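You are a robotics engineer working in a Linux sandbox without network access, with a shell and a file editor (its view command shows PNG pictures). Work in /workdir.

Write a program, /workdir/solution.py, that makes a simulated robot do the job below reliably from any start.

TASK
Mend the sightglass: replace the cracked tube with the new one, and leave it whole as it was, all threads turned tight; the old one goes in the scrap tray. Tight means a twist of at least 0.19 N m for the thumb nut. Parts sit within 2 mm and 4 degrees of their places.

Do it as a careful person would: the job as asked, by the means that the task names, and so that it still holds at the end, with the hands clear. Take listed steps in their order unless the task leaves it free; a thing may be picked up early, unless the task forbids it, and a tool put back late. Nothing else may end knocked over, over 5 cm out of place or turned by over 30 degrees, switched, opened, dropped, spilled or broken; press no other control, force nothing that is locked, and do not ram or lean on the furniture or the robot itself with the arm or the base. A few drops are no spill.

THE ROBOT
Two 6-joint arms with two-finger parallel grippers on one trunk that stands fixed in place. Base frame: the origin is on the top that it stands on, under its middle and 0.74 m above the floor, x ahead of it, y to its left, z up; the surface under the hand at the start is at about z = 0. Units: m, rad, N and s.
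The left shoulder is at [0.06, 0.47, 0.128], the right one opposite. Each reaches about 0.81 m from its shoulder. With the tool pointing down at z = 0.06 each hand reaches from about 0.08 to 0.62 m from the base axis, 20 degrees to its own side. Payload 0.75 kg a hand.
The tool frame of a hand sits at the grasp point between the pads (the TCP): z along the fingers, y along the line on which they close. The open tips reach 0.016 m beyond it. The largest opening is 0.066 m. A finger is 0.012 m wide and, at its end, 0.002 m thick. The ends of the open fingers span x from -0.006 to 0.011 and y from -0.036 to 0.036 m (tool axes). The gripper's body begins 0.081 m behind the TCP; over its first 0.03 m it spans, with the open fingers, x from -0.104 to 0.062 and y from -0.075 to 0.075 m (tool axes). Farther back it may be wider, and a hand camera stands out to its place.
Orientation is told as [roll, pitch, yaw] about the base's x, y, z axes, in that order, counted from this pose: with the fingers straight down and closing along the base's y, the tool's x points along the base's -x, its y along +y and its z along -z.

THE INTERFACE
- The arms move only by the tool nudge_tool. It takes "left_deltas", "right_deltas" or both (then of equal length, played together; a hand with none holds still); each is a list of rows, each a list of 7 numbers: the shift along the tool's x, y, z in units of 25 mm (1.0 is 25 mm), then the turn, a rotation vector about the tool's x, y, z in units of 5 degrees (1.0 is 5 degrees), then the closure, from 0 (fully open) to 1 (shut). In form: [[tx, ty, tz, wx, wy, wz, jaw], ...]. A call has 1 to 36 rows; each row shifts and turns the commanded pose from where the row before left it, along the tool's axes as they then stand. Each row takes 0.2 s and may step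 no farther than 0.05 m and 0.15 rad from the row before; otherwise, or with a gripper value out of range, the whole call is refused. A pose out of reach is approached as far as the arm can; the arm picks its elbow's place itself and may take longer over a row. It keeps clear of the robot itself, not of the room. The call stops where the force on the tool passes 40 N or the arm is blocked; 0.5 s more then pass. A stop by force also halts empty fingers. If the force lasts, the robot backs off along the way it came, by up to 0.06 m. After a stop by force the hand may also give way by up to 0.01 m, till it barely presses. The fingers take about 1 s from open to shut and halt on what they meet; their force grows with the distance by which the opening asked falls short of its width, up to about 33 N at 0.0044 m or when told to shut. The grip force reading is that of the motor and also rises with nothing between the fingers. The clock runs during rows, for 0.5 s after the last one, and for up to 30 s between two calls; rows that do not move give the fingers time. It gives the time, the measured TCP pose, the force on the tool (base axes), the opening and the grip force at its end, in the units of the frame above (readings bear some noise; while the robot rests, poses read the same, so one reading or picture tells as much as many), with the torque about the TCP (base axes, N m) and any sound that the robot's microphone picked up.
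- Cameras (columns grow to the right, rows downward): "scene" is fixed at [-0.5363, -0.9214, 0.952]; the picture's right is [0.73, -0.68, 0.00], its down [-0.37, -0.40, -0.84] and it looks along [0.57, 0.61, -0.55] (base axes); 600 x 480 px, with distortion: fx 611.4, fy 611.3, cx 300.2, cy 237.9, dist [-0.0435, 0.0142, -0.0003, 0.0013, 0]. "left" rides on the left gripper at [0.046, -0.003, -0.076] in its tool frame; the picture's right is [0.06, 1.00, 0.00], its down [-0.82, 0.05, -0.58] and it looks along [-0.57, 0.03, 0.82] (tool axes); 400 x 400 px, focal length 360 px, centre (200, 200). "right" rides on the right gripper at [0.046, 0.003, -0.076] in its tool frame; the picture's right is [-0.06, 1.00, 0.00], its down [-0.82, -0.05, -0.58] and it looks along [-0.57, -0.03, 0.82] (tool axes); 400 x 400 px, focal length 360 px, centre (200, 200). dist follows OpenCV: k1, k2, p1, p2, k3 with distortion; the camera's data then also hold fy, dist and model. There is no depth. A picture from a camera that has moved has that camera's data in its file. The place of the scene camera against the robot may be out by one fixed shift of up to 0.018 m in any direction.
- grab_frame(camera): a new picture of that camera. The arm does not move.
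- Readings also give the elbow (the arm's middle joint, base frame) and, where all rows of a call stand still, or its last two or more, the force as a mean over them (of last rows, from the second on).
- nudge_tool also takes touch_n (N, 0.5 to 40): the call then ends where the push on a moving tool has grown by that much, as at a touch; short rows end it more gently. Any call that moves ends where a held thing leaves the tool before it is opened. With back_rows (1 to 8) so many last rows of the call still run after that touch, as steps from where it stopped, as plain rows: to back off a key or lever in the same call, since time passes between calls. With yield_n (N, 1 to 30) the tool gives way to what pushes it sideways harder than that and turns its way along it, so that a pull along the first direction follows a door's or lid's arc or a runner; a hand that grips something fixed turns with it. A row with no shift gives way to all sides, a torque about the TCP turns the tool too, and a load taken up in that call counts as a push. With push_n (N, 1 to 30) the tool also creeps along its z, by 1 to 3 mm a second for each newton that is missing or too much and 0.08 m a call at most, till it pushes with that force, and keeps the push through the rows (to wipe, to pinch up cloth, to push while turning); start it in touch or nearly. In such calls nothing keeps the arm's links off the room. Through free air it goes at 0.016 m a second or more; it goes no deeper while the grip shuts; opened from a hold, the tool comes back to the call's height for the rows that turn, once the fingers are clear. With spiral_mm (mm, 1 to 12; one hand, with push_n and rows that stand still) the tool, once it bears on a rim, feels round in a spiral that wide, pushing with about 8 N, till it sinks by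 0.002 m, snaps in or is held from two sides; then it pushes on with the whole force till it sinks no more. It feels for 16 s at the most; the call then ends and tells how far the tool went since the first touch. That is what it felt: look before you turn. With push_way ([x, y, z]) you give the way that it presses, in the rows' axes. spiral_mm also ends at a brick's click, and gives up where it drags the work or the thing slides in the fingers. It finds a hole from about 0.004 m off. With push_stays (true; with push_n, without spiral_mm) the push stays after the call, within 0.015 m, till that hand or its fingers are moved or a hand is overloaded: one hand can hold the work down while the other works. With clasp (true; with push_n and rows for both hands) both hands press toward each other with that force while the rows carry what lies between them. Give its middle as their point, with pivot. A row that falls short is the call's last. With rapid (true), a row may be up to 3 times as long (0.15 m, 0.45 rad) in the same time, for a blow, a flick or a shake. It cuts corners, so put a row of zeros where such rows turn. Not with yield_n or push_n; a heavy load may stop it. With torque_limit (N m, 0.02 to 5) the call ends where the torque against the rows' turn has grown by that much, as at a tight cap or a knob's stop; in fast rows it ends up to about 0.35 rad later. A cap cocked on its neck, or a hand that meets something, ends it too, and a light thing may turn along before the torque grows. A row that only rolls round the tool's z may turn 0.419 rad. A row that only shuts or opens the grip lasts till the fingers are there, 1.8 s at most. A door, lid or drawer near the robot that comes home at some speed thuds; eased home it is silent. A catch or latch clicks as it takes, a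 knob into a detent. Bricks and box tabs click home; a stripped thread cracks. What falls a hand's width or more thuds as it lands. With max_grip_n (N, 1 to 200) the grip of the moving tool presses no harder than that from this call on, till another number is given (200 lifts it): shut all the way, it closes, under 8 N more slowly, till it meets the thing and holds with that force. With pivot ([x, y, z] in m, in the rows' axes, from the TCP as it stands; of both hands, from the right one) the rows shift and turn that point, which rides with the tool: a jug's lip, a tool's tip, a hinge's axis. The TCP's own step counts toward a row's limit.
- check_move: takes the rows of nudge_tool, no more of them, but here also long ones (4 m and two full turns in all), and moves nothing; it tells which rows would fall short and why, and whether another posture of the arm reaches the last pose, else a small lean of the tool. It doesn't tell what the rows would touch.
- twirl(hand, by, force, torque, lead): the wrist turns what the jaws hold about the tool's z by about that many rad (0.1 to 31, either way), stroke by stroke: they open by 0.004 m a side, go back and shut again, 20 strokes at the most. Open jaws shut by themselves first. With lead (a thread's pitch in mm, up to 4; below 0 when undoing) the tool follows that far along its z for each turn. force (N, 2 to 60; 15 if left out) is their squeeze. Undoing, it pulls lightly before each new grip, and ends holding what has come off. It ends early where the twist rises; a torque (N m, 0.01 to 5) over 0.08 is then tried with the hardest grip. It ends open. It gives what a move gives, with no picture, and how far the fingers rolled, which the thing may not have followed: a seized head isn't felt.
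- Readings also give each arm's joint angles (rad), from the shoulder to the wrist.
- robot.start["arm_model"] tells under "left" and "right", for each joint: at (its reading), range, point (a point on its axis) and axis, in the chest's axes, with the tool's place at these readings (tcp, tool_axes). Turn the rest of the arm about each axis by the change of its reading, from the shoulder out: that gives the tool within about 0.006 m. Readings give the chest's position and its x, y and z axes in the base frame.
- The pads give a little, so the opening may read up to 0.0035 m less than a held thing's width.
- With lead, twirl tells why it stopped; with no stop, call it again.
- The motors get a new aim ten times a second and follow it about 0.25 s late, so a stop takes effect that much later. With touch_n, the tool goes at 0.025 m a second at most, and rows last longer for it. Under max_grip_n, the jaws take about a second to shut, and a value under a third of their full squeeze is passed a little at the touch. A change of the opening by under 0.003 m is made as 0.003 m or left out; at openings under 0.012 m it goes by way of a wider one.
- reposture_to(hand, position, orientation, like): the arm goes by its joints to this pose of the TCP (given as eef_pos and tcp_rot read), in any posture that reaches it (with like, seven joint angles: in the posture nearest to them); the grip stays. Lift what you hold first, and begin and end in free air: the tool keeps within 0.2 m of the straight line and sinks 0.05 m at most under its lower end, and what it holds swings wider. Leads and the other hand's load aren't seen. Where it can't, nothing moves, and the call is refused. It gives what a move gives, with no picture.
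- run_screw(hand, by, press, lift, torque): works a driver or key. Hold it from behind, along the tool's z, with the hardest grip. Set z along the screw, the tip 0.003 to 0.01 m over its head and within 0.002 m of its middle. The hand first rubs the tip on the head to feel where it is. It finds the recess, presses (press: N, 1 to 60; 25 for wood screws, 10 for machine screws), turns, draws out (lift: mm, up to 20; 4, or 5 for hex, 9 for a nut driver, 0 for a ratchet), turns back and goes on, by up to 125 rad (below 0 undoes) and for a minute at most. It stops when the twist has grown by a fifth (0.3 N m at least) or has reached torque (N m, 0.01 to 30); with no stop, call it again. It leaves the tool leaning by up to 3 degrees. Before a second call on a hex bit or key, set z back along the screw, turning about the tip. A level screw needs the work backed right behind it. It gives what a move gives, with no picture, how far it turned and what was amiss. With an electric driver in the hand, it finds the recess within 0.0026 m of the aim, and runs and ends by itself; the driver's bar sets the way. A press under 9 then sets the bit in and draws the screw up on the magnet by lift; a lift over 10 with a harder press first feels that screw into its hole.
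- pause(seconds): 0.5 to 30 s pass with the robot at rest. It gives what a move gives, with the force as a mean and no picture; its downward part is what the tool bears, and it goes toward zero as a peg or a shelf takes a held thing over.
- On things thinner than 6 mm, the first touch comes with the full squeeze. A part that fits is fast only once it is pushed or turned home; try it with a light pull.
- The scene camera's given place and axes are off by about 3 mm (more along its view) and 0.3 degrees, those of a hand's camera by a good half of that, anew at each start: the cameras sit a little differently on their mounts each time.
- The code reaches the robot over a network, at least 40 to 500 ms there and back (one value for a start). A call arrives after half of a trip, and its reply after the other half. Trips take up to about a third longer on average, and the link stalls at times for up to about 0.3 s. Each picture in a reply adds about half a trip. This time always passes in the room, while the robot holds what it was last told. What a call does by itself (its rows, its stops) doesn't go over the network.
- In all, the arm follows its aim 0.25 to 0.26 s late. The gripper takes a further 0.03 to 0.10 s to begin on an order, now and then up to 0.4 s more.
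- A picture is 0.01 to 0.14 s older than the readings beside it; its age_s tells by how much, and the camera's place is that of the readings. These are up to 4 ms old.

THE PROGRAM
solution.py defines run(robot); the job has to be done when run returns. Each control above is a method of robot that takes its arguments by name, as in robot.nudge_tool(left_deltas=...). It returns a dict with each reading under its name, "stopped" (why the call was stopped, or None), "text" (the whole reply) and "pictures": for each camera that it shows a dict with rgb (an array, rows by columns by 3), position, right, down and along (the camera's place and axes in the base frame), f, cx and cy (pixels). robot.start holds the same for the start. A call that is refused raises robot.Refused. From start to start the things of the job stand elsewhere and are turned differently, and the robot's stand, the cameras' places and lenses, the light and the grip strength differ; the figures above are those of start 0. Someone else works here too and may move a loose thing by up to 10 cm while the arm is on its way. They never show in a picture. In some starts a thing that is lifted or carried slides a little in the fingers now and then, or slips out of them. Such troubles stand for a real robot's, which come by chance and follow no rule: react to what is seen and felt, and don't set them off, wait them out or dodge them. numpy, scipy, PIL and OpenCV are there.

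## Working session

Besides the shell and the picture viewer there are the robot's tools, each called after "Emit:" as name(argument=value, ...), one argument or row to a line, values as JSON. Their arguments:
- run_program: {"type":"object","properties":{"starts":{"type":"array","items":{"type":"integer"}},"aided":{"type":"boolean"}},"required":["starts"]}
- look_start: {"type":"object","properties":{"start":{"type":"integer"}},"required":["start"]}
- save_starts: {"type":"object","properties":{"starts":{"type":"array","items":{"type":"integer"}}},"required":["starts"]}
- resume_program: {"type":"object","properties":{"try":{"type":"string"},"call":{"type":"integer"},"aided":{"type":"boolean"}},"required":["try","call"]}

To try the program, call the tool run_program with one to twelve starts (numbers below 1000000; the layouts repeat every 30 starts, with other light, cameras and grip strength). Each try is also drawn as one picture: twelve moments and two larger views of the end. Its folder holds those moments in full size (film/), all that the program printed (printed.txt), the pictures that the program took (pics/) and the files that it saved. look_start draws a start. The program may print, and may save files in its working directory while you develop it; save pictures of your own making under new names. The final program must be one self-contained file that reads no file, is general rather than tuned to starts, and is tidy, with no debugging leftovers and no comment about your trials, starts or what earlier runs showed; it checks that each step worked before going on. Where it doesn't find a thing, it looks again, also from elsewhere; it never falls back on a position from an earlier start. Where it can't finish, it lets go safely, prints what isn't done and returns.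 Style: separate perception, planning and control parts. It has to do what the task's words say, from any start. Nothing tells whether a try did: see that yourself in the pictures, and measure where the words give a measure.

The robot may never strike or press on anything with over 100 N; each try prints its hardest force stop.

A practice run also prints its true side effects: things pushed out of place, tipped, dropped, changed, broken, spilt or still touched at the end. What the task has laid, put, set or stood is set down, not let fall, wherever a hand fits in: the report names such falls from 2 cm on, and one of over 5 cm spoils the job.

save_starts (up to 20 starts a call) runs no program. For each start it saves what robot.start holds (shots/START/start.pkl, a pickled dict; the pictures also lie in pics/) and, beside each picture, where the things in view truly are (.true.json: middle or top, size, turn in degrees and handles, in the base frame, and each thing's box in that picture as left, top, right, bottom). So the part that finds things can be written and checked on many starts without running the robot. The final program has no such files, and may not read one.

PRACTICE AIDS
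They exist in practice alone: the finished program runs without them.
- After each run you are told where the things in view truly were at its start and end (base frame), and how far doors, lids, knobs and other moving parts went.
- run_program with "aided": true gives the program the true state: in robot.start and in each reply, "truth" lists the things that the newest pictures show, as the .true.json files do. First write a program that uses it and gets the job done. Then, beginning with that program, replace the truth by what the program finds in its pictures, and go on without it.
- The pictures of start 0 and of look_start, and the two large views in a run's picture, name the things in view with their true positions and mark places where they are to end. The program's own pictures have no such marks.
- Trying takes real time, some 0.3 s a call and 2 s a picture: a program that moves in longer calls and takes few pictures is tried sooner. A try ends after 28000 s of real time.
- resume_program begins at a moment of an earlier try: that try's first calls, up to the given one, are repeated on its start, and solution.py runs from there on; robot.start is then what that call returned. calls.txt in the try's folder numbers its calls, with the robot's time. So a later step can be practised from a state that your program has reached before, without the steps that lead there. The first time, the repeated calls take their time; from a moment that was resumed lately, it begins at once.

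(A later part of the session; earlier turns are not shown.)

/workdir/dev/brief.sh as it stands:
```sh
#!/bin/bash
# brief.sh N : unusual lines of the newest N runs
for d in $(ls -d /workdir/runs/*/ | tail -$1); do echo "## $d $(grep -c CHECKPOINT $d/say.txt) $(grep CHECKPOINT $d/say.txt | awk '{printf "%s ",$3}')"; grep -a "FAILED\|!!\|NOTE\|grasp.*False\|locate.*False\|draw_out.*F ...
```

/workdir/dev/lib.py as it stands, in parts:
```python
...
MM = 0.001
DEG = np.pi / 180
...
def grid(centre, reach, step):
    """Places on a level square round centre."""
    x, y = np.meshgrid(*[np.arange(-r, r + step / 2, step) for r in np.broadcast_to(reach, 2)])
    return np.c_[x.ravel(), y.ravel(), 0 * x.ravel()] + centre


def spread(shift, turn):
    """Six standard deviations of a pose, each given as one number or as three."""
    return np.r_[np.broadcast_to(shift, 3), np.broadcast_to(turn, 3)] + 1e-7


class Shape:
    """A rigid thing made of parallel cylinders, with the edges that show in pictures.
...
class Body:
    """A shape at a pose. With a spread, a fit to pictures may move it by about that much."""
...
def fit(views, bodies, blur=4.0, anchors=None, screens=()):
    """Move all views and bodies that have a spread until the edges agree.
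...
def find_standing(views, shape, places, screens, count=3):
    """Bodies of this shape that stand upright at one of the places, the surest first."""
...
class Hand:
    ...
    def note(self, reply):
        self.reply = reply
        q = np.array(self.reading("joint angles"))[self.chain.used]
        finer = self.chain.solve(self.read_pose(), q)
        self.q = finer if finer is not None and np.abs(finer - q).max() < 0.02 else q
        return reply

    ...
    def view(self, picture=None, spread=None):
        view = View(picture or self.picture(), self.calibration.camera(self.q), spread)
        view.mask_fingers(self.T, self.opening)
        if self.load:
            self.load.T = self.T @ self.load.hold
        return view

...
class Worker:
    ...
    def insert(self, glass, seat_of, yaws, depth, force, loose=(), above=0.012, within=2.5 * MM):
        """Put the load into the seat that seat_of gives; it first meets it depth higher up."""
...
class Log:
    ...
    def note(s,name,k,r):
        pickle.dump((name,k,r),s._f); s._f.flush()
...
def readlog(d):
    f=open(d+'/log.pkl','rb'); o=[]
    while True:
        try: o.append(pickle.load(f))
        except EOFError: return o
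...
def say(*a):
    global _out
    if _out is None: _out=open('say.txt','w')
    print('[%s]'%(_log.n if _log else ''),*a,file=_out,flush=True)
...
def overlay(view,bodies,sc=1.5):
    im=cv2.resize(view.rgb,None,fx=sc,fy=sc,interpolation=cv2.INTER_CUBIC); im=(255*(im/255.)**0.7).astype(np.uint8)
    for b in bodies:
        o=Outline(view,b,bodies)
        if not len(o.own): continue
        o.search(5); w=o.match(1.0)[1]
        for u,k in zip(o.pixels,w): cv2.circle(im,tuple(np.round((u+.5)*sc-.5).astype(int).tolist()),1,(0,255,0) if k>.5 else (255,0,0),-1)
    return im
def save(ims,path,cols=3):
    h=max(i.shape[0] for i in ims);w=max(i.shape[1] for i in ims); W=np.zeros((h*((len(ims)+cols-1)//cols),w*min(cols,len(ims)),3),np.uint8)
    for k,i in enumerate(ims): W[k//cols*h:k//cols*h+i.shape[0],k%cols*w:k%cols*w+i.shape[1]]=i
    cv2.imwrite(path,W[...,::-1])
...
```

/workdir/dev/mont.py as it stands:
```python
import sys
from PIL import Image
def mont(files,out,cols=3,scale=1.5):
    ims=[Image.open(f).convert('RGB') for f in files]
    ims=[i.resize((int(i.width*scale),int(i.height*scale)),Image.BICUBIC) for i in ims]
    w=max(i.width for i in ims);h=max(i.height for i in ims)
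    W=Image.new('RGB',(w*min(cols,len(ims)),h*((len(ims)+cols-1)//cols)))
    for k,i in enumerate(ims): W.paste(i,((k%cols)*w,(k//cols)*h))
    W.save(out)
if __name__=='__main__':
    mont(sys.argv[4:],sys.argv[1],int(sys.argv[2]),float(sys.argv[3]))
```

Emit:
run_program(
  starts=[101,102,103,104,105,106,107,108],
  aided=true,
)

```text
start 101: the program ran to its end; ended at 1361 s after 801 calls; force stops 0; side effects: none; picture: runs/040_start101/film.png
truly, at the start (base frame, m): rubber seal middle [0.17, 0.11, 0.063], turned -90.0 degrees; new tube middle [0.122, 0.29, 0.038], turned 110.0 degrees; top flange middle [0.17, 0.11, 0.152], turned -90.0 degrees; thumb nut middle [0.214, 0.11, 0.164], turned -90.0 degrees; thumb nut middle [0.148, 0.148, 0.164], turned -90.0 degrees; thumb nut middle [0.148, 0.072, 0.164], turned -90.0 degrees; cracked tube middle [0.17, 0.11, 0.099], turned -90.0 degrees; scrap tray top [0.247, -0.11, 0.004], turned -72.0 degrees; leaflet middle [0.494, 0.353, 0.133], turned -96.0 degrees
truly, at the end (base frame, m): rubber seal middle [0.17, 0.109, 0.063], turned -89.0 degrees; new tube middle [0.17, 0.109, 0.099], turned 112.0 degrees; rubber seal middle [0.169, 0.108, 0.134], turned -91.0 degrees; top flange middle [0.17, 0.109, 0.152], turned -90.0 degrees; thumb nut middle [0.214, 0.11, 0.164], turned -44.0 degrees; thumb nut middle [0.148, 0.148, 0.164], turned -31.0 degrees; thumb nut middle [0.148, 0.072, 0.164], turned -53.0 degrees; cracked tube middle [0.248, -0.11, 0.042], turned -15.0 degrees; scrap tray top [0.247, -0.11, 0.004], turned -72.0 degrees; leaflet middle [0.494, 0.353, 0.133], turned -96.0 degrees

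start 102: the program ran to its end; ended at 1294 s after 779 calls; force stops 0; side effects: none; picture: runs/040_start102/film.png
truly, at the start (base frame, m): rubber seal middle [0.17, 0.11, 0.063], turned -90.0 degrees; new tube middle [0.177, 0.243, 0.038], turned 141.0 degrees; top flange middle [0.17, 0.11, 0.152], turned -90.0 degrees; thumb nut middle [0.214, 0.11, 0.164], turned -90.0 degrees; thumb nut middle [0.148, 0.148, 0.164], turned -90.0 degrees; thumb nut middle [0.148, 0.072, 0.164], turned -90.0 degrees; cracked tube middle [0.17, 0.11, 0.099], turned -90.0 degrees; scrap tray top [0.325, -0.191, 0.004], turned -52.0 degrees; leaflet middle [0.402, 0.268, 0.133], turned -82.0 degrees; scrap tray middle [0.325, -0.191, 0.02], turned -52.0 degrees
truly, at the end (base frame, m): rubber seal middle [0.17, 0.109, 0.063], turned -90.0 degrees; new tube middle [0.17, 0.109, 0.099], turned 80.0 degrees; rubber seal middle [0.17, 0.11, 0.134], turned -91.0 degrees; top flange middle [0.17, 0.111, 0.153], turned -91.0 degrees; thumb nut middle [0.214, 0.11, 0.164], turned -139.0 degrees; thumb nut middle [0.148, 0.148, 0.164], turned -177.0 degrees; thumb nut middle [0.148, 0.072, 0.164], turned 135.0 degrees; cracked tube middle [0.327, -0.186, 0.042], turned -25.0 degrees; scrap tray top [0.325, -0.191, 0.004], turned -52.0 degrees; leaflet middle [0.402, 0.268, 0.133], turned -82.0 degrees; scrap tray middle [0.325, -0.191, 0.02], turned -52.0 degrees

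start 103: the program ran to its end; ended at 611 s after 312 calls; force stops 0; side effects: none; picture: runs/040_start103/film.png
truly, at the start (base frame, m): rubber seal middle [0.17, 0.11, 0.063], turned -90.0 degrees; new tube middle [0.054, 0.109, 0.038], turned 137.0 degrees; top flange middle [0.17, 0.11, 0.152], turned -90.0 degrees; thumb nut middle [0.214, 0.11, 0.164], turned -90.0 degrees; thumb nut middle [0.148, 0.148, 0.164], turned -90.0 degrees; thumb nut middle [0.148, 0.072, 0.164], turned -90.0 degrees; cracked tube middle [0.17, 0.11, 0.099], turned -90.0 degrees; scrap tray top [0.212, -0.172, 0.004], turned -71.0 degrees; leaflet middle [0.374, 0.402, 0.133], turned -96.0 degrees; scrap tray middle [0.212, -0.172, 0.02], turned -71.0 degrees
truly, at the end (base frame, m): rubber seal middle [0.171, 0.109, 0.064], turned -90.0 degrees; new tube middle [0.171, 0.108, 0.099], turned -118.0 degrees; rubber seal middle [-0.064, 0.169, 0.006], turned -76.0 degrees; top flange middle [-0.064, 0.298, 0.017], turned -134.0 degrees; thumb nut middle [0.077, 0.261, 0.018], turned -34.0 degrees; thumb nut middle [0.168, 0.281, 0.018], turned -68.0 degrees; thumb nut middle [0.016, 0.207, 0.018], turned -19.0 degrees; cracked tube middle [0.199, -0.039, 0.038], turned -91.0 degrees; scrap tray top [0.212, -0.172, 0.004], turned -71.0 degrees; can bell middle [-0.1, 0.09, 0.015], turned -77.0 degrees; scrap tray middle [0.212, -0.172, 0.02], turned -71.0 degrees

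start 104: the program ran to its end; ended at 1556 s after 776 calls; force stops 0; side effects: none; picture: runs/040_start104/film.png
truly, at the start (base frame, m): new tube middle [0.132, 0.231, 0.038], turned -91.0 degrees; top flange middle [0.17, 0.11, 0.152], turned -90.0 degrees; thumb nut middle [0.214, 0.11, 0.164], turned -90.0 degrees; thumb nut middle [0.148, 0.148, 0.164], turned -90.0 degrees; thumb nut middle [0.148, 0.072, 0.164], turned -90.0 degrees; cracked tube middle [0.17, 0.11, 0.099], turned -90.0 degrees; scrap tray top [0.3, -0.199, 0.004], turned -69.0 degrees; leaflet middle [0.435, 0.189, 0.133], turned -83.0 degrees; scrap tray middle [0.3, -0.199, 0.02], turned -69.0 degrees
truly, at the end (base frame, m): rubber seal middle [0.17, 0.11, 0.063], turned -89.0 degrees; new tube middle [0.17, 0.11, 0.099], turned -165.0 degrees; rubber seal middle [0.17, 0.11, 0.134], turned -72.0 degrees; top flange middle [0.17, 0.109, 0.152], turned -90.0 degrees; thumb nut middle [0.214, 0.11, 0.164], turned -64.0 degrees; thumb nut middle [0.148, 0.148, 0.164], turned -14.0 degrees; thumb nut middle [0.148, 0.072, 0.164], turned -22.0 degrees; cracked tube middle [0.301, -0.194, 0.042], turned -45.0 degrees; leaflet middle [0.435, 0.189, 0.133], turned -83.0 degrees; scrap tray middle [0.3, -0.199, 0.02], turned -69.0 degrees

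start 105: the program ran to its end; ended at 662 s after 347 calls; force stops 11, the hardest at 55 N; side effects: none; picture: runs/040_start105/film.png
truly, at the start (base frame, m): rubber seal middle [0.17, 0.11, 0.063], turned -90.0 degrees; new tube middle [0.248, 0.438, 0.038], turned 176.0 degrees; top flange middle [0.17, 0.11, 0.152], turned -90.0 degrees; thumb nut middle [0.214, 0.11, 0.164], turned -90.0 degrees; thumb nut middle [0.148, 0.148, 0.164], turned -90.0 degrees; thumb nut middle [0.148, 0.072, 0.164], turned -90.0 degrees; cracked tube middle [0.17, 0.11, 0.099], turned -90.0 degrees; scrap tray top [0.086, -0.194, 0.004], turned -64.0 degrees; leaflet middle [0.437, 0.276, 0.133], turned -108.0 degrees
truly, at the end (base frame, m): rubber seal middle [0.17, 0.111, 0.064], turned -90.0 degrees; new tube middle [0.17, 0.111, 0.099], turned 116.0 degrees; rubber seal middle [0.249, 0.329, 0.006], turned 2.0 degrees; top flange middle [-0.065, 0.297, 0.017], turned -134.0 degrees; thumb nut middle [0.076, 0.258, 0.018], turned -29.0 degrees; thumb nut middle [0.015, 0.206, 0.018], turned -18.0 degrees; cracked tube middle [0.099, -0.052, 0.038], turned -99.0 degrees; scrap tray top [0.086, -0.194, 0.004], turned -64.0 degrees; leaflet middle [0.437, 0.276, 0.133], turned -108.0 degrees; can bell middle [-0.1, 0.09, 0.015], turned -77.0 degrees

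start 106: the program ran to its end; ended at 53 s after 20 calls; force stops 0; side effects: none; picture: runs/040_start106/film.png
truly, at the start (base frame, m): rubber seal middle [0.17, 0.01, 0.063], turned -90.0 degrees; new tube middle [0.324, 0.223, 0.038], turned -162.0 degrees; top flange middle [0.17, 0.01, 0.152], turned -90.0 degrees; thumb nut middle [0.214, 0.01, 0.164], turned -90.0 degrees; thumb nut middle [0.148, 0.048, 0.164], turned -90.0 degrees; thumb nut middle [0.148, -0.028, 0.164], turned -90.0 degrees; cracked tube middle [0.17, 0.01, 0.099], turned -90.0 degrees; scrap tray top [0.135, -0.196, 0.004], turned -61.0 degrees; leaflet middle [0.478, 0.268, 0.133], turned -88.0 degrees; scrap tray middle [0.135, -0.196, 0.02], turned -61.0 degrees
truly, at the end (base frame, m): rubber seal middle [0.17, 0.01, 0.063], turned -90.0 degrees; new tube middle [0.324, 0.223, 0.038], turned -162.0 degrees; top flange middle [0.17, 0.01, 0.152], turned -90.0 degrees; thumb nut middle [0.214, 0.01, 0.164], turned -90.0 degrees; thumb nut middle [0.148, 0.048, 0.164], turned -90.0 degrees; thumb nut middle [0.148, -0.028, 0.164], turned -90.0 degrees; cracked tube middle [0.17, 0.01, 0.099], turned -90.0 degrees; leaflet middle [0.478, 0.268, 0.133], turned -88.0 degrees; scrap tray middle [0.135, -0.196, 0.02], turned -61.0 degrees

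start 107: the program ran to its end; ended at 560 s after 331 calls; force stops 0; side effects: none; picture: runs/040_start107/film.png
truly, at the start (base frame, m): rubber seal middle [0.17, 0.11, 0.063], turned -90.0 degrees; new tube middle [0.189, 0.287, 0.038], turned -165.0 degrees; top flange middle [0.17, 0.11, 0.152], turned -90.0 degrees; thumb nut middle [0.214, 0.11, 0.164], turned -90.0 degrees; thumb nut middle [0.148, 0.148, 0.164], turned -90.0 degrees; thumb nut middle [0.148, 0.072, 0.164], turned -90.0 degrees; cracked tube middle [0.17, 0.11, 0.099], turned -90.0 degrees; scrap tray top [0.324, -0.083, 0.004], turned -74.0 degrees; leaflet middle [0.365, 0.287, 0.133], turned -84.0 degrees
truly, at the end (base frame, m): rubber seal middle [0.17, 0.11, 0.064], turned -88.0 degrees; new tube middle [0.17, 0.111, 0.099], turned 180.0 degrees; top flange middle [-0.068, 0.19, 0.017], turned -118.0 degrees; thumb nut middle [0.081, 0.262, 0.018], turned -29.0 degrees; thumb nut middle [0.02, 0.212, 0.018], turned -27.0 degrees; cracked tube middle [0.146, -0.049, 0.038], turned -103.0 degrees; scrap tray top [0.324, -0.083, 0.004], turned -74.0 degrees; can bell middle [-0.1, 0.09, 0.015], turned -77.0 degrees; leaflet middle [0.365, 0.287, 0.133], turned -84.0 degrees

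start 108: the program ran to its end; ended at 481 s after 209 calls; force stops 0; side effects: sg seal is still touched; picture: runs/040_start108/film.png
truly, at the start (base frame, m): new tube middle [0.065, 0.303, 0.038], turned 127.0 degrees; top flange middle [0.12, 0.11, 0.152], turned -90.0 degrees; thumb nut middle [0.164, 0.11, 0.164], turned -90.0 degrees; thumb nut middle [0.098, 0.148, 0.164], turned -90.0 degrees; thumb nut middle [0.098, 0.072, 0.164], turned -90.0 degrees; cracked tube middle [0.12, 0.11, 0.099], turned -90.0 degrees; scrap tray top [0.261, -0.081, 0.004], turned -124.0 degrees; leaflet middle [0.375, 0.312, 0.133], turned -75.0 degrees
truly, at the end (base frame, m): rubber seal middle [0.12, 0.11, 0.064], turned -89.0 degrees; new tube middle [0.065, 0.303, 0.038], turned 127.0 degrees; rubber seal middle [-0.103, 0.364, 0.009], turned -149.0 degrees; top flange middle [-0.049, 0.131, 0.017], turned 104.0 degrees; thumb nut middle [0.194, 0.268, 0.018], turned 10.0 degrees; thumb nut middle [-0.017, 0.22, 0.018], turned -12.0 degrees; thumb nut middle [-0.046, 0.291, 0.018], turned -55.0 degrees; cracked tube middle [0.12, 0.11, 0.099], turned -89.0 degrees; scrap tray top [0.261, -0.081, 0.004], turned -124.0 degrees
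```

```bash
cd /workdir && dev/brief.sh 8
```

```text
## /workdir/runs/040_start101/ 11 19 154 188 218 263 318 351 391 564 768 801 
## /workdir/runs/040_start102/ 11 19 151 181 210 259 295 326 368 524 736 779 
## /workdir/runs/040_start103/ 6 19 166 202 229 273 307 
[312]   !!  ["left hand out of reach, approached as far as the arm can: row 14 (row 14: the arm would meet the robot's body; short by 0.006 m and 0.052 rad)"]
[312] FAILED Unfinished('the left hand was stopped on its way') travel:1134 < take_from_table:1237 < put_seal_on:1533 < drive:1701
## /workdir/runs/040_start104/ 11 19 171 204 234 278 312 349 387 533 739 776 
## /workdir/runs/040_start105/ 6 19 164 198 224 274 312 
[320]   !! stopped in row 2 (left hand): the force on the tool passed its limit at 48 N (the readings are from after the stop); the commanded pose is now the measured one ['stops so far: 1, the hardest at 48 N']
[321]   !!  ['stops so far: 1, the hardest at 48 N']
[322]   !! stopped in row 2 (left hand): the force on the tool passed its limit at 55 N (the readings are from after the stop); the commanded pose is now the measured one ['stops so far: 2, the hardest at 55 N']
[323]   !!  ['stops so far: 2, the hardest at 55 N']
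[324]   !! stopped in row 3 (left hand): the force on the tool passed its limit at 47 N (the readings are from after the stop); the commanded pose is now the measured one ['stops so far: 3, the hardest at 55 N']
[325]   !!  ['stops so far: 3, the hardest at 55 N']
[326]   !! stopped in row 1 (left hand): the force on the tool passed its limit at 48 N (the readings are from after the stop); the commanded pose is now the measured one ['stops so far: 4, the hardest at 55 N']
[327]   !!  ['stops so far: 4, the hardest at 55 N']
## /workdir/runs/040_start106/ 0 
[20] FAILED IndexError('list index out of range') survey:1484 < drive:1701
## /workdir/runs/040_start107/ 6 19 176 208 238 283 321 
[331] locate ['upper seal'] False t560 p [-44.14 206.09  89.13] yaw-135  w66.0 Fz5 Tz-0.01 TRUE [0.17, 0.11] foot 0.058 tilt 0
[331] FAILED Unfinished('the upper seal is not to be found') take_from_table:1240 < put_seal_on:1533 < drive:1701
## /workdir/runs/040_start108/ 3 19 143 174 
[209] FAILED Unfinished('the upper seal meets no support') set_down:1319 < park:1493 < take_seal_off:1508 < drive:1701
```

```bash
cd /workdir && for s in 105:312:330 107:208:238 107:321:340 108:174:210; do IFS=: read a b c <<< "$s"; echo "## $a"; awk -v n=$b -v m=$c '{k=substr($1,2)+0; if(k>n&&k<=m) print}' runs/040_start$a/say.txt | grep -v "stops so far" | cut -c1-250; done
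```

```text
## 105
[315]   fit find_standing b:0.40/145 body[-0.97  0.41  1.24  0.   -0.02 -0.  ]
[315]   fit find_standing b:0.16/116 body[ 0.18 -0.56  0.12  0.   -0.    0.  ]
[315]   fit find_standing b:0.15/122 body[ 0.23  0.3   0.17 -0.   -0.   -0.  ]
[315] locate ['upper seal'] True t612 p [234.64 345.03  94.62] yaw45  w65.9 Fz5 Tz-0.02 TRUE [0.244, 0.331] foot 0.0 tilt 180
[325] descend  False t629 p [229.65 341.2   28.96] yaw45 miss [ 1.7  -2.57  5.22 -0.8  -1.04 -0.34] w20.8 Fz28 Tz-0.14 
[328] grasp ['upper seal'] False t635 p [233.24 337.8   83.89] yaw45  w22.1 Fz-6 Tz-0.03 TRUE [0.247, 0.33] foot 0.0 tilt 180
## 107
[211]   fit sight b:0.66/180 cracked:0.81/12 upper_s:0.74/177 view[ 0.37 -0.47  0.2  -0.03  0.01  0.1 ] body[-0.09  0.17 -0.45 -0.12 -0.13 -0.  ]
[220] descend  False t410 p [181.08 124.14 149.4 ] yaw-30 miss [ 0.31 -0.43 -1.44  0.06 -0.23  0.06] w22.4 Fz3 Tz-0.03 
[221] grasp ['upper seal'] True t411 p [180.98 124.14 149.1 ] yaw-30  w6.8 Fz3 Tz-0.05 TRUE [0.17, 0.111] foot 0.129 tilt 179
[224] draw_out  True t415 p [181.45 124.12 159.19] yaw-30  w6.8 Fz-6 Tz-0.01 TRUE [0.171, 0.111] foot 0.139 tilt 179
[227]   fit see_hold b:0.80/149 body[-0.5   0.17 -1.12  1.21 -0.45 -0.  ]
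[227]   fit see_hold b:0.79/149 body[-0.46  0.24 -1.03  0.48 -0.17 -0.  ]
[231] descend  True t428 p [-68.33 331.69  25.1 ] yaw-75 miss [ 0.48 -0.56  0.21 -0.01 -0.05  0.29] w6.8 Fz5 Tz-0.02 TRUE [-0.088, 0.329] foot 0.004 tilt 179
[235] press  True t432 p [-68.24 331.84  20.13] yaw-75 miss [ 0.57 -0.41  8.24 -0.17  0.01  0.03] w6.8 Fz22 Tz0.11 TRUE [-0.088, 0.33] foot 0.0 tilt 179
[238] release   t436 p [-68.04 332.68  55.72] yaw-75  w22.0 Fz-8 Tz0.01 
[238] set_down   t436 p [-68.04 332.68  55.72] yaw-75  w22.0 Fz-8 Tz0.01 
[238] CHECKPOINT 238 take_seal_off
[238] ===== take_tube_out
## 107
[328]   fit find_standing b:0.40/133 body[ 0.66 -0.78  0.53  0.    0.01 -0.  ]
[328]   fit find_standing b:0.13/118 body[-0.68  0.53  0.18 -0.    0.01  0.  ]
[328]   fit find_standing b:0.43/49 body[ 3.08 -1.26 -0.2  -0.01  0.01  0.  ]
[328] locate ['upper seal'] True t557 p [-80.15 304.49  93.24] yaw-150  w66.0 Fz5 Tz0.02 
[331]   fit find_standing b:0.25/35 body[ 1.31  0.52 -0.17 -0.    0.    0.  ]
[331]   fit find_standing b:0.28/43 body[-0.19 -0.44 -0.48  0.    0.    0.  ]
[331]   fit find_standing b:0.32/40 body[ 1.4  -2.77 -0.35  0.   -0.01 -0.  ]
[331] locate ['upper seal'] False t560 p [-44.14 206.09  89.13] yaw-135  w66.0 Fz5 Tz-0.01 TRUE [0.17, 0.11] foot 0.058 tilt 0
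[331] FAILED Unfinished('the upper seal is not to be found') take_from_table:1240 < put_seal_on:1533 < drive:1701
## 108
[177]   fit sight b:0.66/194 cracked:0.84/10 upper_s:0.73/167 view[ 0.1  -0.12 -0.26  0.09  0.    0.03] body[-0.4  -0.07 -0.8  -0.    0.09  0.  ]
[184] descend  True t437 p [125.51  91.6  150.14] yaw-150 miss [-0.48  0.07 -0.83  0.16 -0.02  0.06] w22.1 Fz-3 Tz-0.03 
[185] grasp ['upper seal'] True t439 p [125.71  91.3  150.72] yaw-150  w7.0 Fz-0 Tz0.02 TRUE [0.12, 0.11] foot 0.129 tilt 179
[188] draw_out  True t443 p [125.94  91.41 160.65] yaw-150  w7.0 Fz-6 Tz0.03 TRUE [0.12, 0.11] foot 0.139 tilt 179
[191]   fit see_hold b:0.80/150 body[-0.38  0.17 -1.04  0.91 -0.39  0.  ]
[191]   fit see_hold b:0.80/150 body[-0.34  0.22 -0.99  0.36 -0.13  0.  ]
[195] descend  True t459 p [-123.06  344.11   26.08] yaw150 miss [ 0.45  0.74 -0.29  0.17 -0.26  0.04] w7.0 Fz4 Tz0.02 TRUE [-0.105, 0.363] foot 0.005 tilt 179
[209] press  False t481 p [-121.08  345.05   23.71] yaw150 miss [ 2.43  1.68 10.34  0.27 -0.44  0.03] w7.0 Fz3 Tz0.00 TRUE [-0.103, 0.364] foot 0.002 tilt 178
[209] FAILED Unfinished('the upper seal meets no support') set_down:1319 < park:1493 < take_seal_off:1508 < drive:1701
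```

```bash
cd /workdir && python3 dev/mont.py /tmp/m.png 3 1 $(ls runs/040_start105/fits/0315* | head -1) $(ls runs/040_start107/fits/0328* | head -1) $(ls runs/040_start107/fits/0328* | tail -1) && ls runs/040_start108/film runs/040_start105/film | head -40; python3 - <<'E'
import sys; sys.path.insert(0,'/workdir/dev')
from lib import *
for run,lo,hi in (('040_start105',315,323),('040_start108',195,209)):
    L=readlog('/workdir/runs/'+run)
    for k in range(lo,hi+1):
        n,a,r=L[k]
        if 'left_eef_pos' in r: print(k,n,np.array(r['left_eef_pos'])*1e3,r['left_contact_force'],r['left_width'],r['left_joint angles'],[x for x in r['text'].split('\n') if 'reach' in x or 'sound' in x])
E
```

```text
runs/040_start105/film:
00_0s.png
01_36s.png
02_57s.png
03_91s.png
04_122s.png
05_153s.png
06_196s.png
07_248s.png
08_313s.png
09_437s.png
10_539s.png
11_662s.png

runs/040_start108/film:
00_0s.png
01_31s.png
02_54s.png
03_76s.png
04_103s.png
05_134s.png
06_172s.png
07_223s.png
08_279s.png
09_328s.png
10_405s.png
11_481s.png
316 nudge_tool [230.4 352.3  90.5] [0.1, 0.9, 4.1] 0.0214 [0.607, -0.372, 0.0, 2.424, -0.002, 1.115, 1.346] []
317 nudge_tool [223.5 350.4  34.7] [1.0, -0.2, 3.4] 0.0214 [0.635, -0.246, 0.0, 2.543, -0.005, 0.878, 1.379] []
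318 nudge_tool [222.6 350.6  26.6] [-0.3, 0.7, 5.8] 0.0214 [0.648, -0.22, 0.0, 2.555, -0.017, 0.845, 1.391] []
319 nudge_tool [223.  350.1  26.2] [-8.5, 3.7, 27.6] 0.0202 [0.639, -0.22, 0.0, 2.555, -0.005, 0.84, 1.375] []
320 nudge_tool [222.8 350.2  26.2] [-3.7, 1.6, 8.5] 0.0208 [0.639, -0.222, 0.0, 2.559, -0.005, 0.836, 1.377] []
321 nudge_tool [223.4 349.5  26.1] [-7.5, 7.0, 28.6] 0.0195 [0.644, -0.222, 0.0, 2.559, -0.01, 0.831, 1.381] []
322 nudge_tool [223.1 349.8  26.1] [-4.1, 2.3, 9.3] 0.0208 [0.641, -0.223, 0.0, 2.56, -0.009, 0.831, 1.377] []
323 nudge_tool [223.7 349.2  26. ] [-13.7, 7.9, 32.6] 0.0192 [0.641, -0.223, 0.0, 2.56, -0.009, 0.826, 1.375] []
195 nudge_tool [-131.7  343.1   25.8] [0.2, -0.1, 4.4] 0.007 [2.555, -0.175, 0.0, 2.512, 0.002, 0.77, -1.091] []
196 nudge_tool [-131.5  342.8   25.5] [-1.7, -0.1, 5.3] 0.007 [2.553, -0.173, 0.0, 2.512, 0.002, 0.768, -1.093] []
197 nudge_tool [-131.1  342.9   25.5] [-0.9, 0.6, 4.9] 0.007 [2.553, -0.173, 0.0, 2.513, 0.002, 0.766, -1.093] []
198 nudge_tool [-130.8  343.1   25.2] [-0.3, -0.4, 3.9] 0.007 [2.553, -0.173, 0.0, 2.515, 0.002, 0.766, -1.093] []
199 nudge_tool [-130.6  343.3   24.7] [0.3, -0.1, 3.8] 0.007 [2.553, -0.173, 0.0, 2.515, 0.002, 0.766, -1.093] []
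200 nudge_tool [-130.4  343.5   24.5] [0.0, 0.5, 4.2] 0.007 [2.553, -0.171, 0.0, 2.515, 0.002, 0.764, -1.093] []
201 nudge_tool [-130.2  343.6   24.3] [1.2, 1.2, 4.5] 0.007 [2.553, -0.171, 0.0, 2.517, 0.002, 0.764, -1.093] []
202 nudge_tool [-130.1  343.6   24.2] [-0.2, -0.3, 3.8] 0.007 [2.553, -0.171, 0.0, 2.517, 0.002, 0.764, -1.093] []
203 nudge_tool [-130.1  343.7   23.9] [0.4, 0.6, 3.3] 0.007 [2.553, -0.171, 0.0, 2.517, 0.002, 0.764, -1.093] []
204 nudge_tool [-130.   343.8   23.8] [0.4, 0.1, 1.7] 0.007 [2.553, -0.171, 0.0, 2.517, 0.002, 0.764, -1.093] []
205 nudge_tool [-129.9  343.8   23.7] [0.6, 0.9, 2.2] 0.007 [2.553, -0.171, 0.0, 2.517, 0.002, 0.764, -1.093] []
206 nudge_tool [-129.8  343.9   23.6] [1.6, 0.8, 3.2] 0.007 [2.553, -0.169, 0.0, 2.519, 0.002, 0.764, -1.093] []
207 nudge_tool [-129.8  343.9   23.5] [0.9, 1.1, 2.1] 0.007 [2.553, -0.169, 0.0, 2.519, 0.002, 0.764, -1.093] []
208 nudge_tool [-129.7  343.9   23.4] [1.3, 0.8, 2.8] 0.007 [2.553, -0.169, 0.0, 2.519, 0.002, 0.763, -1.093] []
209 nudge_tool [-129.7  344.    23.4] [0.8, 1.1, 2.6] 0.007 [2.553, -0.169, 0.0, 2.519, 0.002, 0.763, -1.093] []
```

View /tmp/m.png

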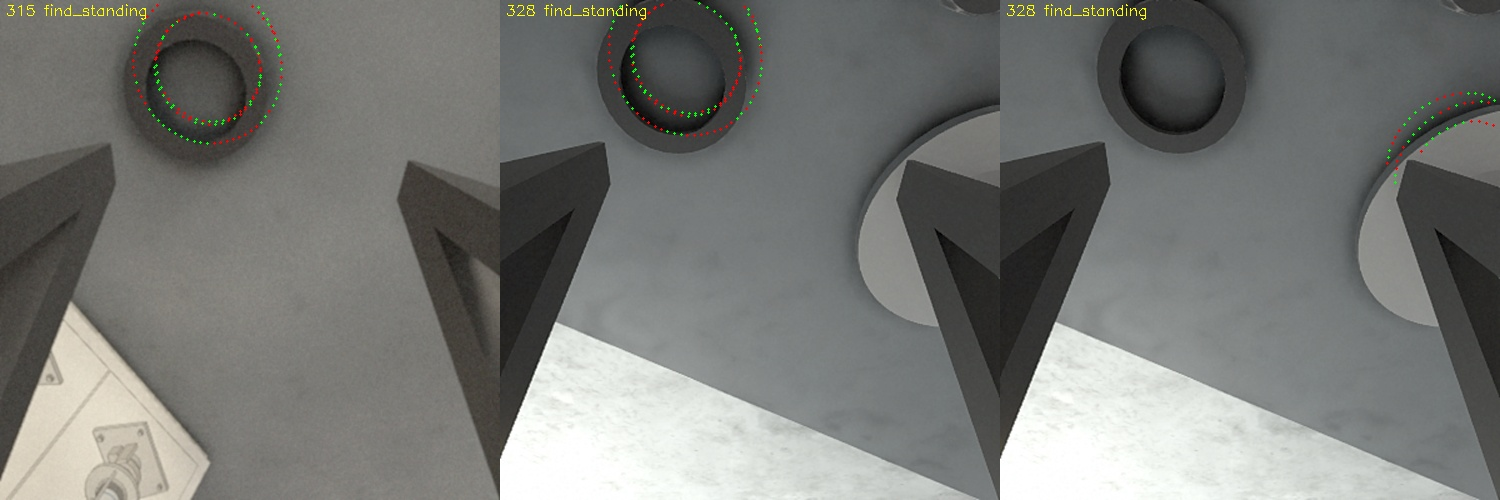

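```bash
cd /workdir && grep -a "locate\|felt\|turned" runs/040_start10[124]/say.txt | cut -d/ -f2- | sed 's/say.txt//' | cut -c5-150 | grep -v "felt\|turned 1[12]"; grep -a "felt" runs/040_start10[124]/say.txt | awk 'length>90' | cut -c10-200 | head -20; grep -a "felt" runs/040_start10[124]/say.txt | tail -6; awk '{k=substr($1,2)+0; if(k>12&&k<=21) print}' runs/040_start106/say.txt | cut -c1-200
```

```text
start101/:[266] locate ['new tube'] True t492 p [120.72 291.75 151.21] yaw-0  w65.9 Fz3 Tz-0.01 TRUE [0.122, 0.29] foot 0.0 tilt 0
start101/:[321] locate ['upper seal'] True t569 p [-26.94 178.9   93.75] yaw30  w65.9 Fz5 Tz-0.03 
start101/:[354] locate ['top flange'] True t617 p [-66.5  286.52 106.47] yaw-60  w66.0 Fz5 Tz-0.03 TRUE [-0.071, 0.283] foot 0.0 tilt 0
start101/:[394] locate ['thumb nut'] True t674 p [ 32.64 229.24 112.16] yaw30  w66.0 Fz5 Tz-0.06 TRUE [0.029, 0.226] foot 0.0 tilt 0
start101/:[444] locate ['thumb nut'] True t770 p [229.64 278.69 110.65] yaw165  w65.5 Fz4 Tz0.03 TRUE [0.229, 0.277] foot 0.0 tilt 0
start101/:[509] locate ['thumb nut'] True t889 p [229.66 354.06 107.63] yaw-150  w66.0 Fz4 Tz0.03 TRUE [0.23, 0.355] foot 0.0 tilt 0
start101/:[678]    turned 27
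start101/:[692]    turned 3
start101/:[716]    turned 14
start101/:[730]    turned 2
start101/:[748]    turned 5
start101/:[764]    turned 3
start101/:[782] locate ['cracked tube'] True t1327 p [110.75 -52.93 146.59] yaw0  w66.0 Fz-2 Tz0.00 TRUE [0.11, -0.055] foot 0.0 tilt 0
start102/:[262] locate ['new tube'] True t481 p [178.72 241.99 149.57] yaw60  w65.7 Fz2 Tz-0.01 TRUE [0.177, 0.243] foot 0.0 tilt 0
start102/:[298] locate ['upper seal'] True t532 p [-47.3  178.84  96.2 ] yaw-15  w66.0 Fz4 Tz0.01 TRUE [-0.062, 0.161] foot 0.0 tilt 180
start102/:[329] locate ['top flange'] True t577 p [-57.98 291.66 108.19] yaw-45  w66.0 Fz5 Tz0.02 TRUE [-0.061, 0.292] foot 0.0 tilt 0
start102/:[371] locate ['thumb nut'] True t636 p [ 69.91 257.7  111.49] yaw15  w66.0 Fz5 Tz-0.01 TRUE [0.069, 0.261] foot 0.0 tilt 0
start102/:[418] locate ['thumb nut'] True t728 p [ 22.7  199.22 108.87] yaw135  w65.5 Fz5 Tz-0.03 TRUE [0.018, 0.2] foot 0.0 tilt 0
start102/:[473] locate ['thumb nut'] True t830 p [219.01 337.94 108.77] yaw-165  w65.5 Fz4 Tz0.00 TRUE [0.219, 0.339] foot 0.0 tilt 0
start102/:[563]    turned 42
start102/:[583]    turned 38
start102/:[613]    turned 2
start102/:[627]    turned 2
start102/:[672]    turned 3
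start102/:[688]    turned 3
start102/:[704]    turned 2
start102/:[718]    turned 2
start102/:[732]    turned 2
start102/:[750] locate ['cracked tube'] True t1250 p [198.08 -40.21 144.67] yaw15  w66.0 Fz-2 Tz0.03 TRUE [0.196, -0.04] foot 0.0 tilt 0
start104/:[281] locate ['new tube'] True t592 p [134.04 234.35 148.51] yaw75  w65.9 Fz3 Tz0.01 TRUE [0.132, 0.231] foot 0.0 tilt 0
start104/:[315] locate ['upper seal'] True t652 p [-94.1  182.94  92.51] yaw-30  w65.5 Fz5 Tz0.01 TRUE [-0.118, 0.166] foot 0.0 tilt 180
start104/:[352] locate ['top flange'] True t718 p [-67.41 295.76 104.26] yaw-59  w66.0 Fz4 Tz0.01 TRUE [-0.075, 0.296] foot 0.0 tilt 0
start104/:[390] locate ['thumb nut'] True t783 p [220.15 286.05 110.27] yaw14  w66.0 Fz4 Tz-0.05 TRUE [0.217, 0.284] foot 0.0 tilt 0
start104/:[440] locate ['thumb nut'] True t896 p [ 28.51 227.5  109.88] yaw120  w65.5 Fz4 Tz-0.04 TRUE [0.024, 0.226] foot 0.0 tilt 0
start104/:[490] locate ['thumb nut'] True t1009 p [-18.86 163.29 110.11] yaw105  w65.5 Fz4 Tz-0.01 TRUE [-0.027, 0.163] foot 0.0 tilt 0
start104/:[657]    turned 49
start104/:[673]    turned 5
start104/:[691]    turned 8
start104/:[705]    turned 2
start104/:[721]    turned 2
start104/:[735]    turned 3
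start104/:[753] locate ['cracked tube'] True t1512 p [230.71 -31.71 148.91] yaw30  w66.0 Fz-4 Tz0.02 TRUE [0.224, -0.036] foot 0.0 tilt 0
start101/say.txt:[716]    felt [0.24 0.28 0.27 0.31 0.33 0.31 0.33 0.3  0.34 0.36 0.37]
start102/say.txt:[652]    felt [0.22 0.26 0.25 0.27 0.28 0.31 0.34 0.29 0.28 0.28 0.29 0.27 0.29 0.33]
start104/say.txt:[652]    felt [0.18 0.13 0.17 0.2  0.16 0.19 0.17 0.19 0.19 0.26 0.22 0.3  0.25 0.24]
runs/040_start104/say.txt:[657]    felt [0.   0.17 0.44 0.51]
runs/040_start104/say.txt:[673]    felt [0.28 0.38 0.31 0.38 0.39]
runs/040_start104/say.txt:[691]    felt [0.27 0.28 0.32 0.31 0.32 0.35 0.37]
runs/040_start104/say.txt:[705]    felt [0.31 0.48 0.43]
runs/040_start104/say.txt:[721]    felt [0.25 0.38 0.39]
runs/040_start104/say.txt:[735]    felt [0.32 0.35 0.38]
[14]   fit calibrate b:0.84/4 upper_s:0.63/40 top_fla:0.82/213 thumb_n:0.61/48 thumb_n:0.69/40 thumb_n:0.56/76 view[ 0.43  0.4  -0.22 -0.13  0.08 -0.27]
[20]   fit find_standing b:0.49/5 body[ 1.38  0.78 -0.13 -0.    0.01  0.  ]
[20]   fit find_standing b:0.76/4 body[-2.9  -0.79  0.    0.   -0.02  0.  ]
[20]   fit find_standing  body[0. 0. 0. 0. 0. 0.]
[20] FAILED IndexError('list index out of range') survey:1484 < drive:1701
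```

```bash
cd /workdir && cat > dev/cases.py <<'E'
import sys,glob,re; sys.path.insert(0,'/workdir/dev')
from lib import *
import lib
class _U2(pickle.Unpickler):
    def persistent_load(s,p): return None if p[0]=='robot' else getattr(lib,p[1])
def load_ck(run,n): return _U2(open('/workdir/runs/%s/ck_%d.pkl'%(run,n),'rb')).load()[1][0]
def cks(run): return sorted(int(re.findall(r'ck_(\d+)',f)[0]) for f in glob.glob('/workdir/runs/%s/ck_*.pkl'%run))
def view_at(h,L,k):
    j=k
    while f'{h.side}_eef_pos' not in L[j][2]: j-=1
    h.note(L[j][2]); h.load=None
    return h.view(L[k][2]['pictures'][h.side])
def locates(run,name):
    return [int(m) for m in re.findall(r"\[(\d+)\] locate \['%s'\]"%name,open('/workdir/runs/%s/say.txt'%run).read())]
E
cat > /tmp/t.py <<'E'
import sys; sys.path.insert(0,'/workdir/dev')
from cases import *
items=[]
for run in ['039_start2']+['040_start%d'%k for k in (101,102,104,105,107)]:
    L=readlog('/workdir/runs/'+run); k=locates(run,'upper seal')[0]
    job=load_ck(run,max(c for c in cks(run) if c<k)); v=view_at(job.left.hand,L,k)
    items.append((v,job.glass.upper_seal.T))
pickle.dump(items,open('/tmp/seal.pkl','wb'))
def mk(c1,c2,c3,c4,extra=[]):
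    hole, skirt, outer, lid, top = 0.0179, 0.0225, 0.025, 0.008, 0.011
    return Shape([(0, 0, skirt, outer, 0, top), (0, 0, hole, outer, lid, top)],
                 [(0, 0, outer, top, c1), (0, 0, outer, 0, c2), (0, 0, hole, top, c3),(0, 0, hole, lid, c4)]+extra)
ims=[]
for nm,sh in (('old',mk(1,1,-1,-1)),('either',mk(0,1,0,0)),('all0',mk(0,0,0,0))):
    print(nm)
    for v,T in items:
        f=find_standing([v],sh,grid(T[:3,3],0.11,2*MM),[])
        b=Body(sh,T,spread((3*MM,3*MM,1.5*MM),(0.2*DEG,0.2*DEG,0))); fit([v],[b],5.0)
        print('  ',[(round(x.support,2),x.points,((x.T-T)[:3,3]*1e3).round(1).tolist()) for x in f[:2]],'| direct',round(b.support,2),(b.T-T)[:3,3]*1e3)
        if nm=='either': ims.append(overlay(v,[b],2.2)[:400,150:600])
save(ims,'/tmp/m.png')
E
python3 /tmp/t.py
```

```text
old
   [(np.float64(0.49), 141, [-0.8, 0.2, -0.8]), (np.float64(0.17), 123, [95.5, 49.8, -0.2])] | direct 0.49 [-0.85  0.24 -0.69]
   [(np.float64(0.43), 155, [-0.4, 0.2, -1.1]), (np.float64(0.18), 131, [57.5, 90.4, -0.5])] | direct 0.44 [-0.44  0.13 -1.07]
   [(np.float64(0.47), 140, [-0.4, 0.4, 0.1]), (np.float64(0.19), 123, [96.0, 51.2, -0.1])] | direct 0.47 [-0.42  0.41  0.17]
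   [(np.float64(0.41), 146, [4.5, 4.8, -2.5]), (np.float64(0.18), 134, [109.2, 4.8, -0.6])] | direct 0.37 [ 0.8  2.5 -0.7]
   [(np.float64(0.4), 145, [-9.0, -3.6, 1.2]), (np.float64(0.16), 116, [106.2, 77.4, 0.1])] | direct 0.37 [-0.41 -1.09  1.34]
   [(np.float64(0.4), 133, [8.7, -0.8, 0.5]), (np.float64(0.26), 70, [29.6, -105.7, 0.1])] | direct 0.35 [ 4.07 -0.64 -0.25]
either
   [(np.float64(0.8), 141, [-0.7, 0.1, -1.0]), (np.float64(0.26), 134, [98.8, 42.8, -0.2])] | direct 0.8 [-0.69  0.12 -0.97]
   [(np.float64(0.79), 155, [-0.4, 0.1, -1.6]), (np.float64(0.33), 130, [69.1, 82.9, -0.7])] | direct 0.79 [-0.43  0.15 -1.64]
   [(np.float64(0.78), 140, [-0.2, 0.3, -0.2]), (np.float64(0.28), 135, [101.0, 44.3, -0.0])] | direct 0.78 [-0.2   0.27 -0.15]
   [(np.float64(0.73), 140, [-1.5, 0.4, -2.9]), (np.float64(0.58), 34, [27.3, -81.3, 0.2])] | direct 0.74 [-1.48  0.41 -2.78]
   [(np.float64(0.72), 166, [-0.3, -1.0, 0.6]), (np.float64(0.23), 113, [104.0, 50.5, 0.2])] | direct 0.71 [-0.33 -0.98  0.66]
   [(np.float64(0.71), 156, [0.0, -0.3, 0.5]), (np.float64(0.31), 59, [28.9, -109.4, 0.1])] | direct 0.71 [-0.01 -0.26  0.43]
all0
   [(np.float64(0.8), 141, [-0.7, 0.1, -1.0]), (np.float64(0.27), 134, [98.9, 42.8, -0.2])] | direct 0.8 [-0.69  0.12 -0.97]
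   [(np.float64(0.8), 155, [-0.4, 0.1, -1.6]), (np.float64(0.34), 130, [69.0, 82.9, -0.8])] | direct 0.8 [-0.43  0.15 -1.65]
   [(np.float64(0.78), 140, [-0.2, 0.3, -0.2]), (np.float64(0.29), 135, [101.0, 44.4, -0.1])] | direct 0.78 [-0.2   0.27 -0.15]
   [(np.float64(0.75), 140, [-1.5, 0.4, -2.8]), (np.float64(0.31), 132, [110.3, -3.8, -0.4])] | direct 0.75 [-1.48  0.42 -2.75]
   [(np.float64(0.76), 166, [-0.4, -1.0, 0.6]), (np.float64(0.25), 114, [104.0, 50.8, 0.2])] | direct 0.76 [-0.39 -1.    0.75]
   [(np.float64(0.77), 156, [-0.0, -0.3, 0.4]), (np.float64(0.27), 70, [22.7, -111.2, 0.2])] | direct 0.77 [-0.02 -0.26  0.41]
```

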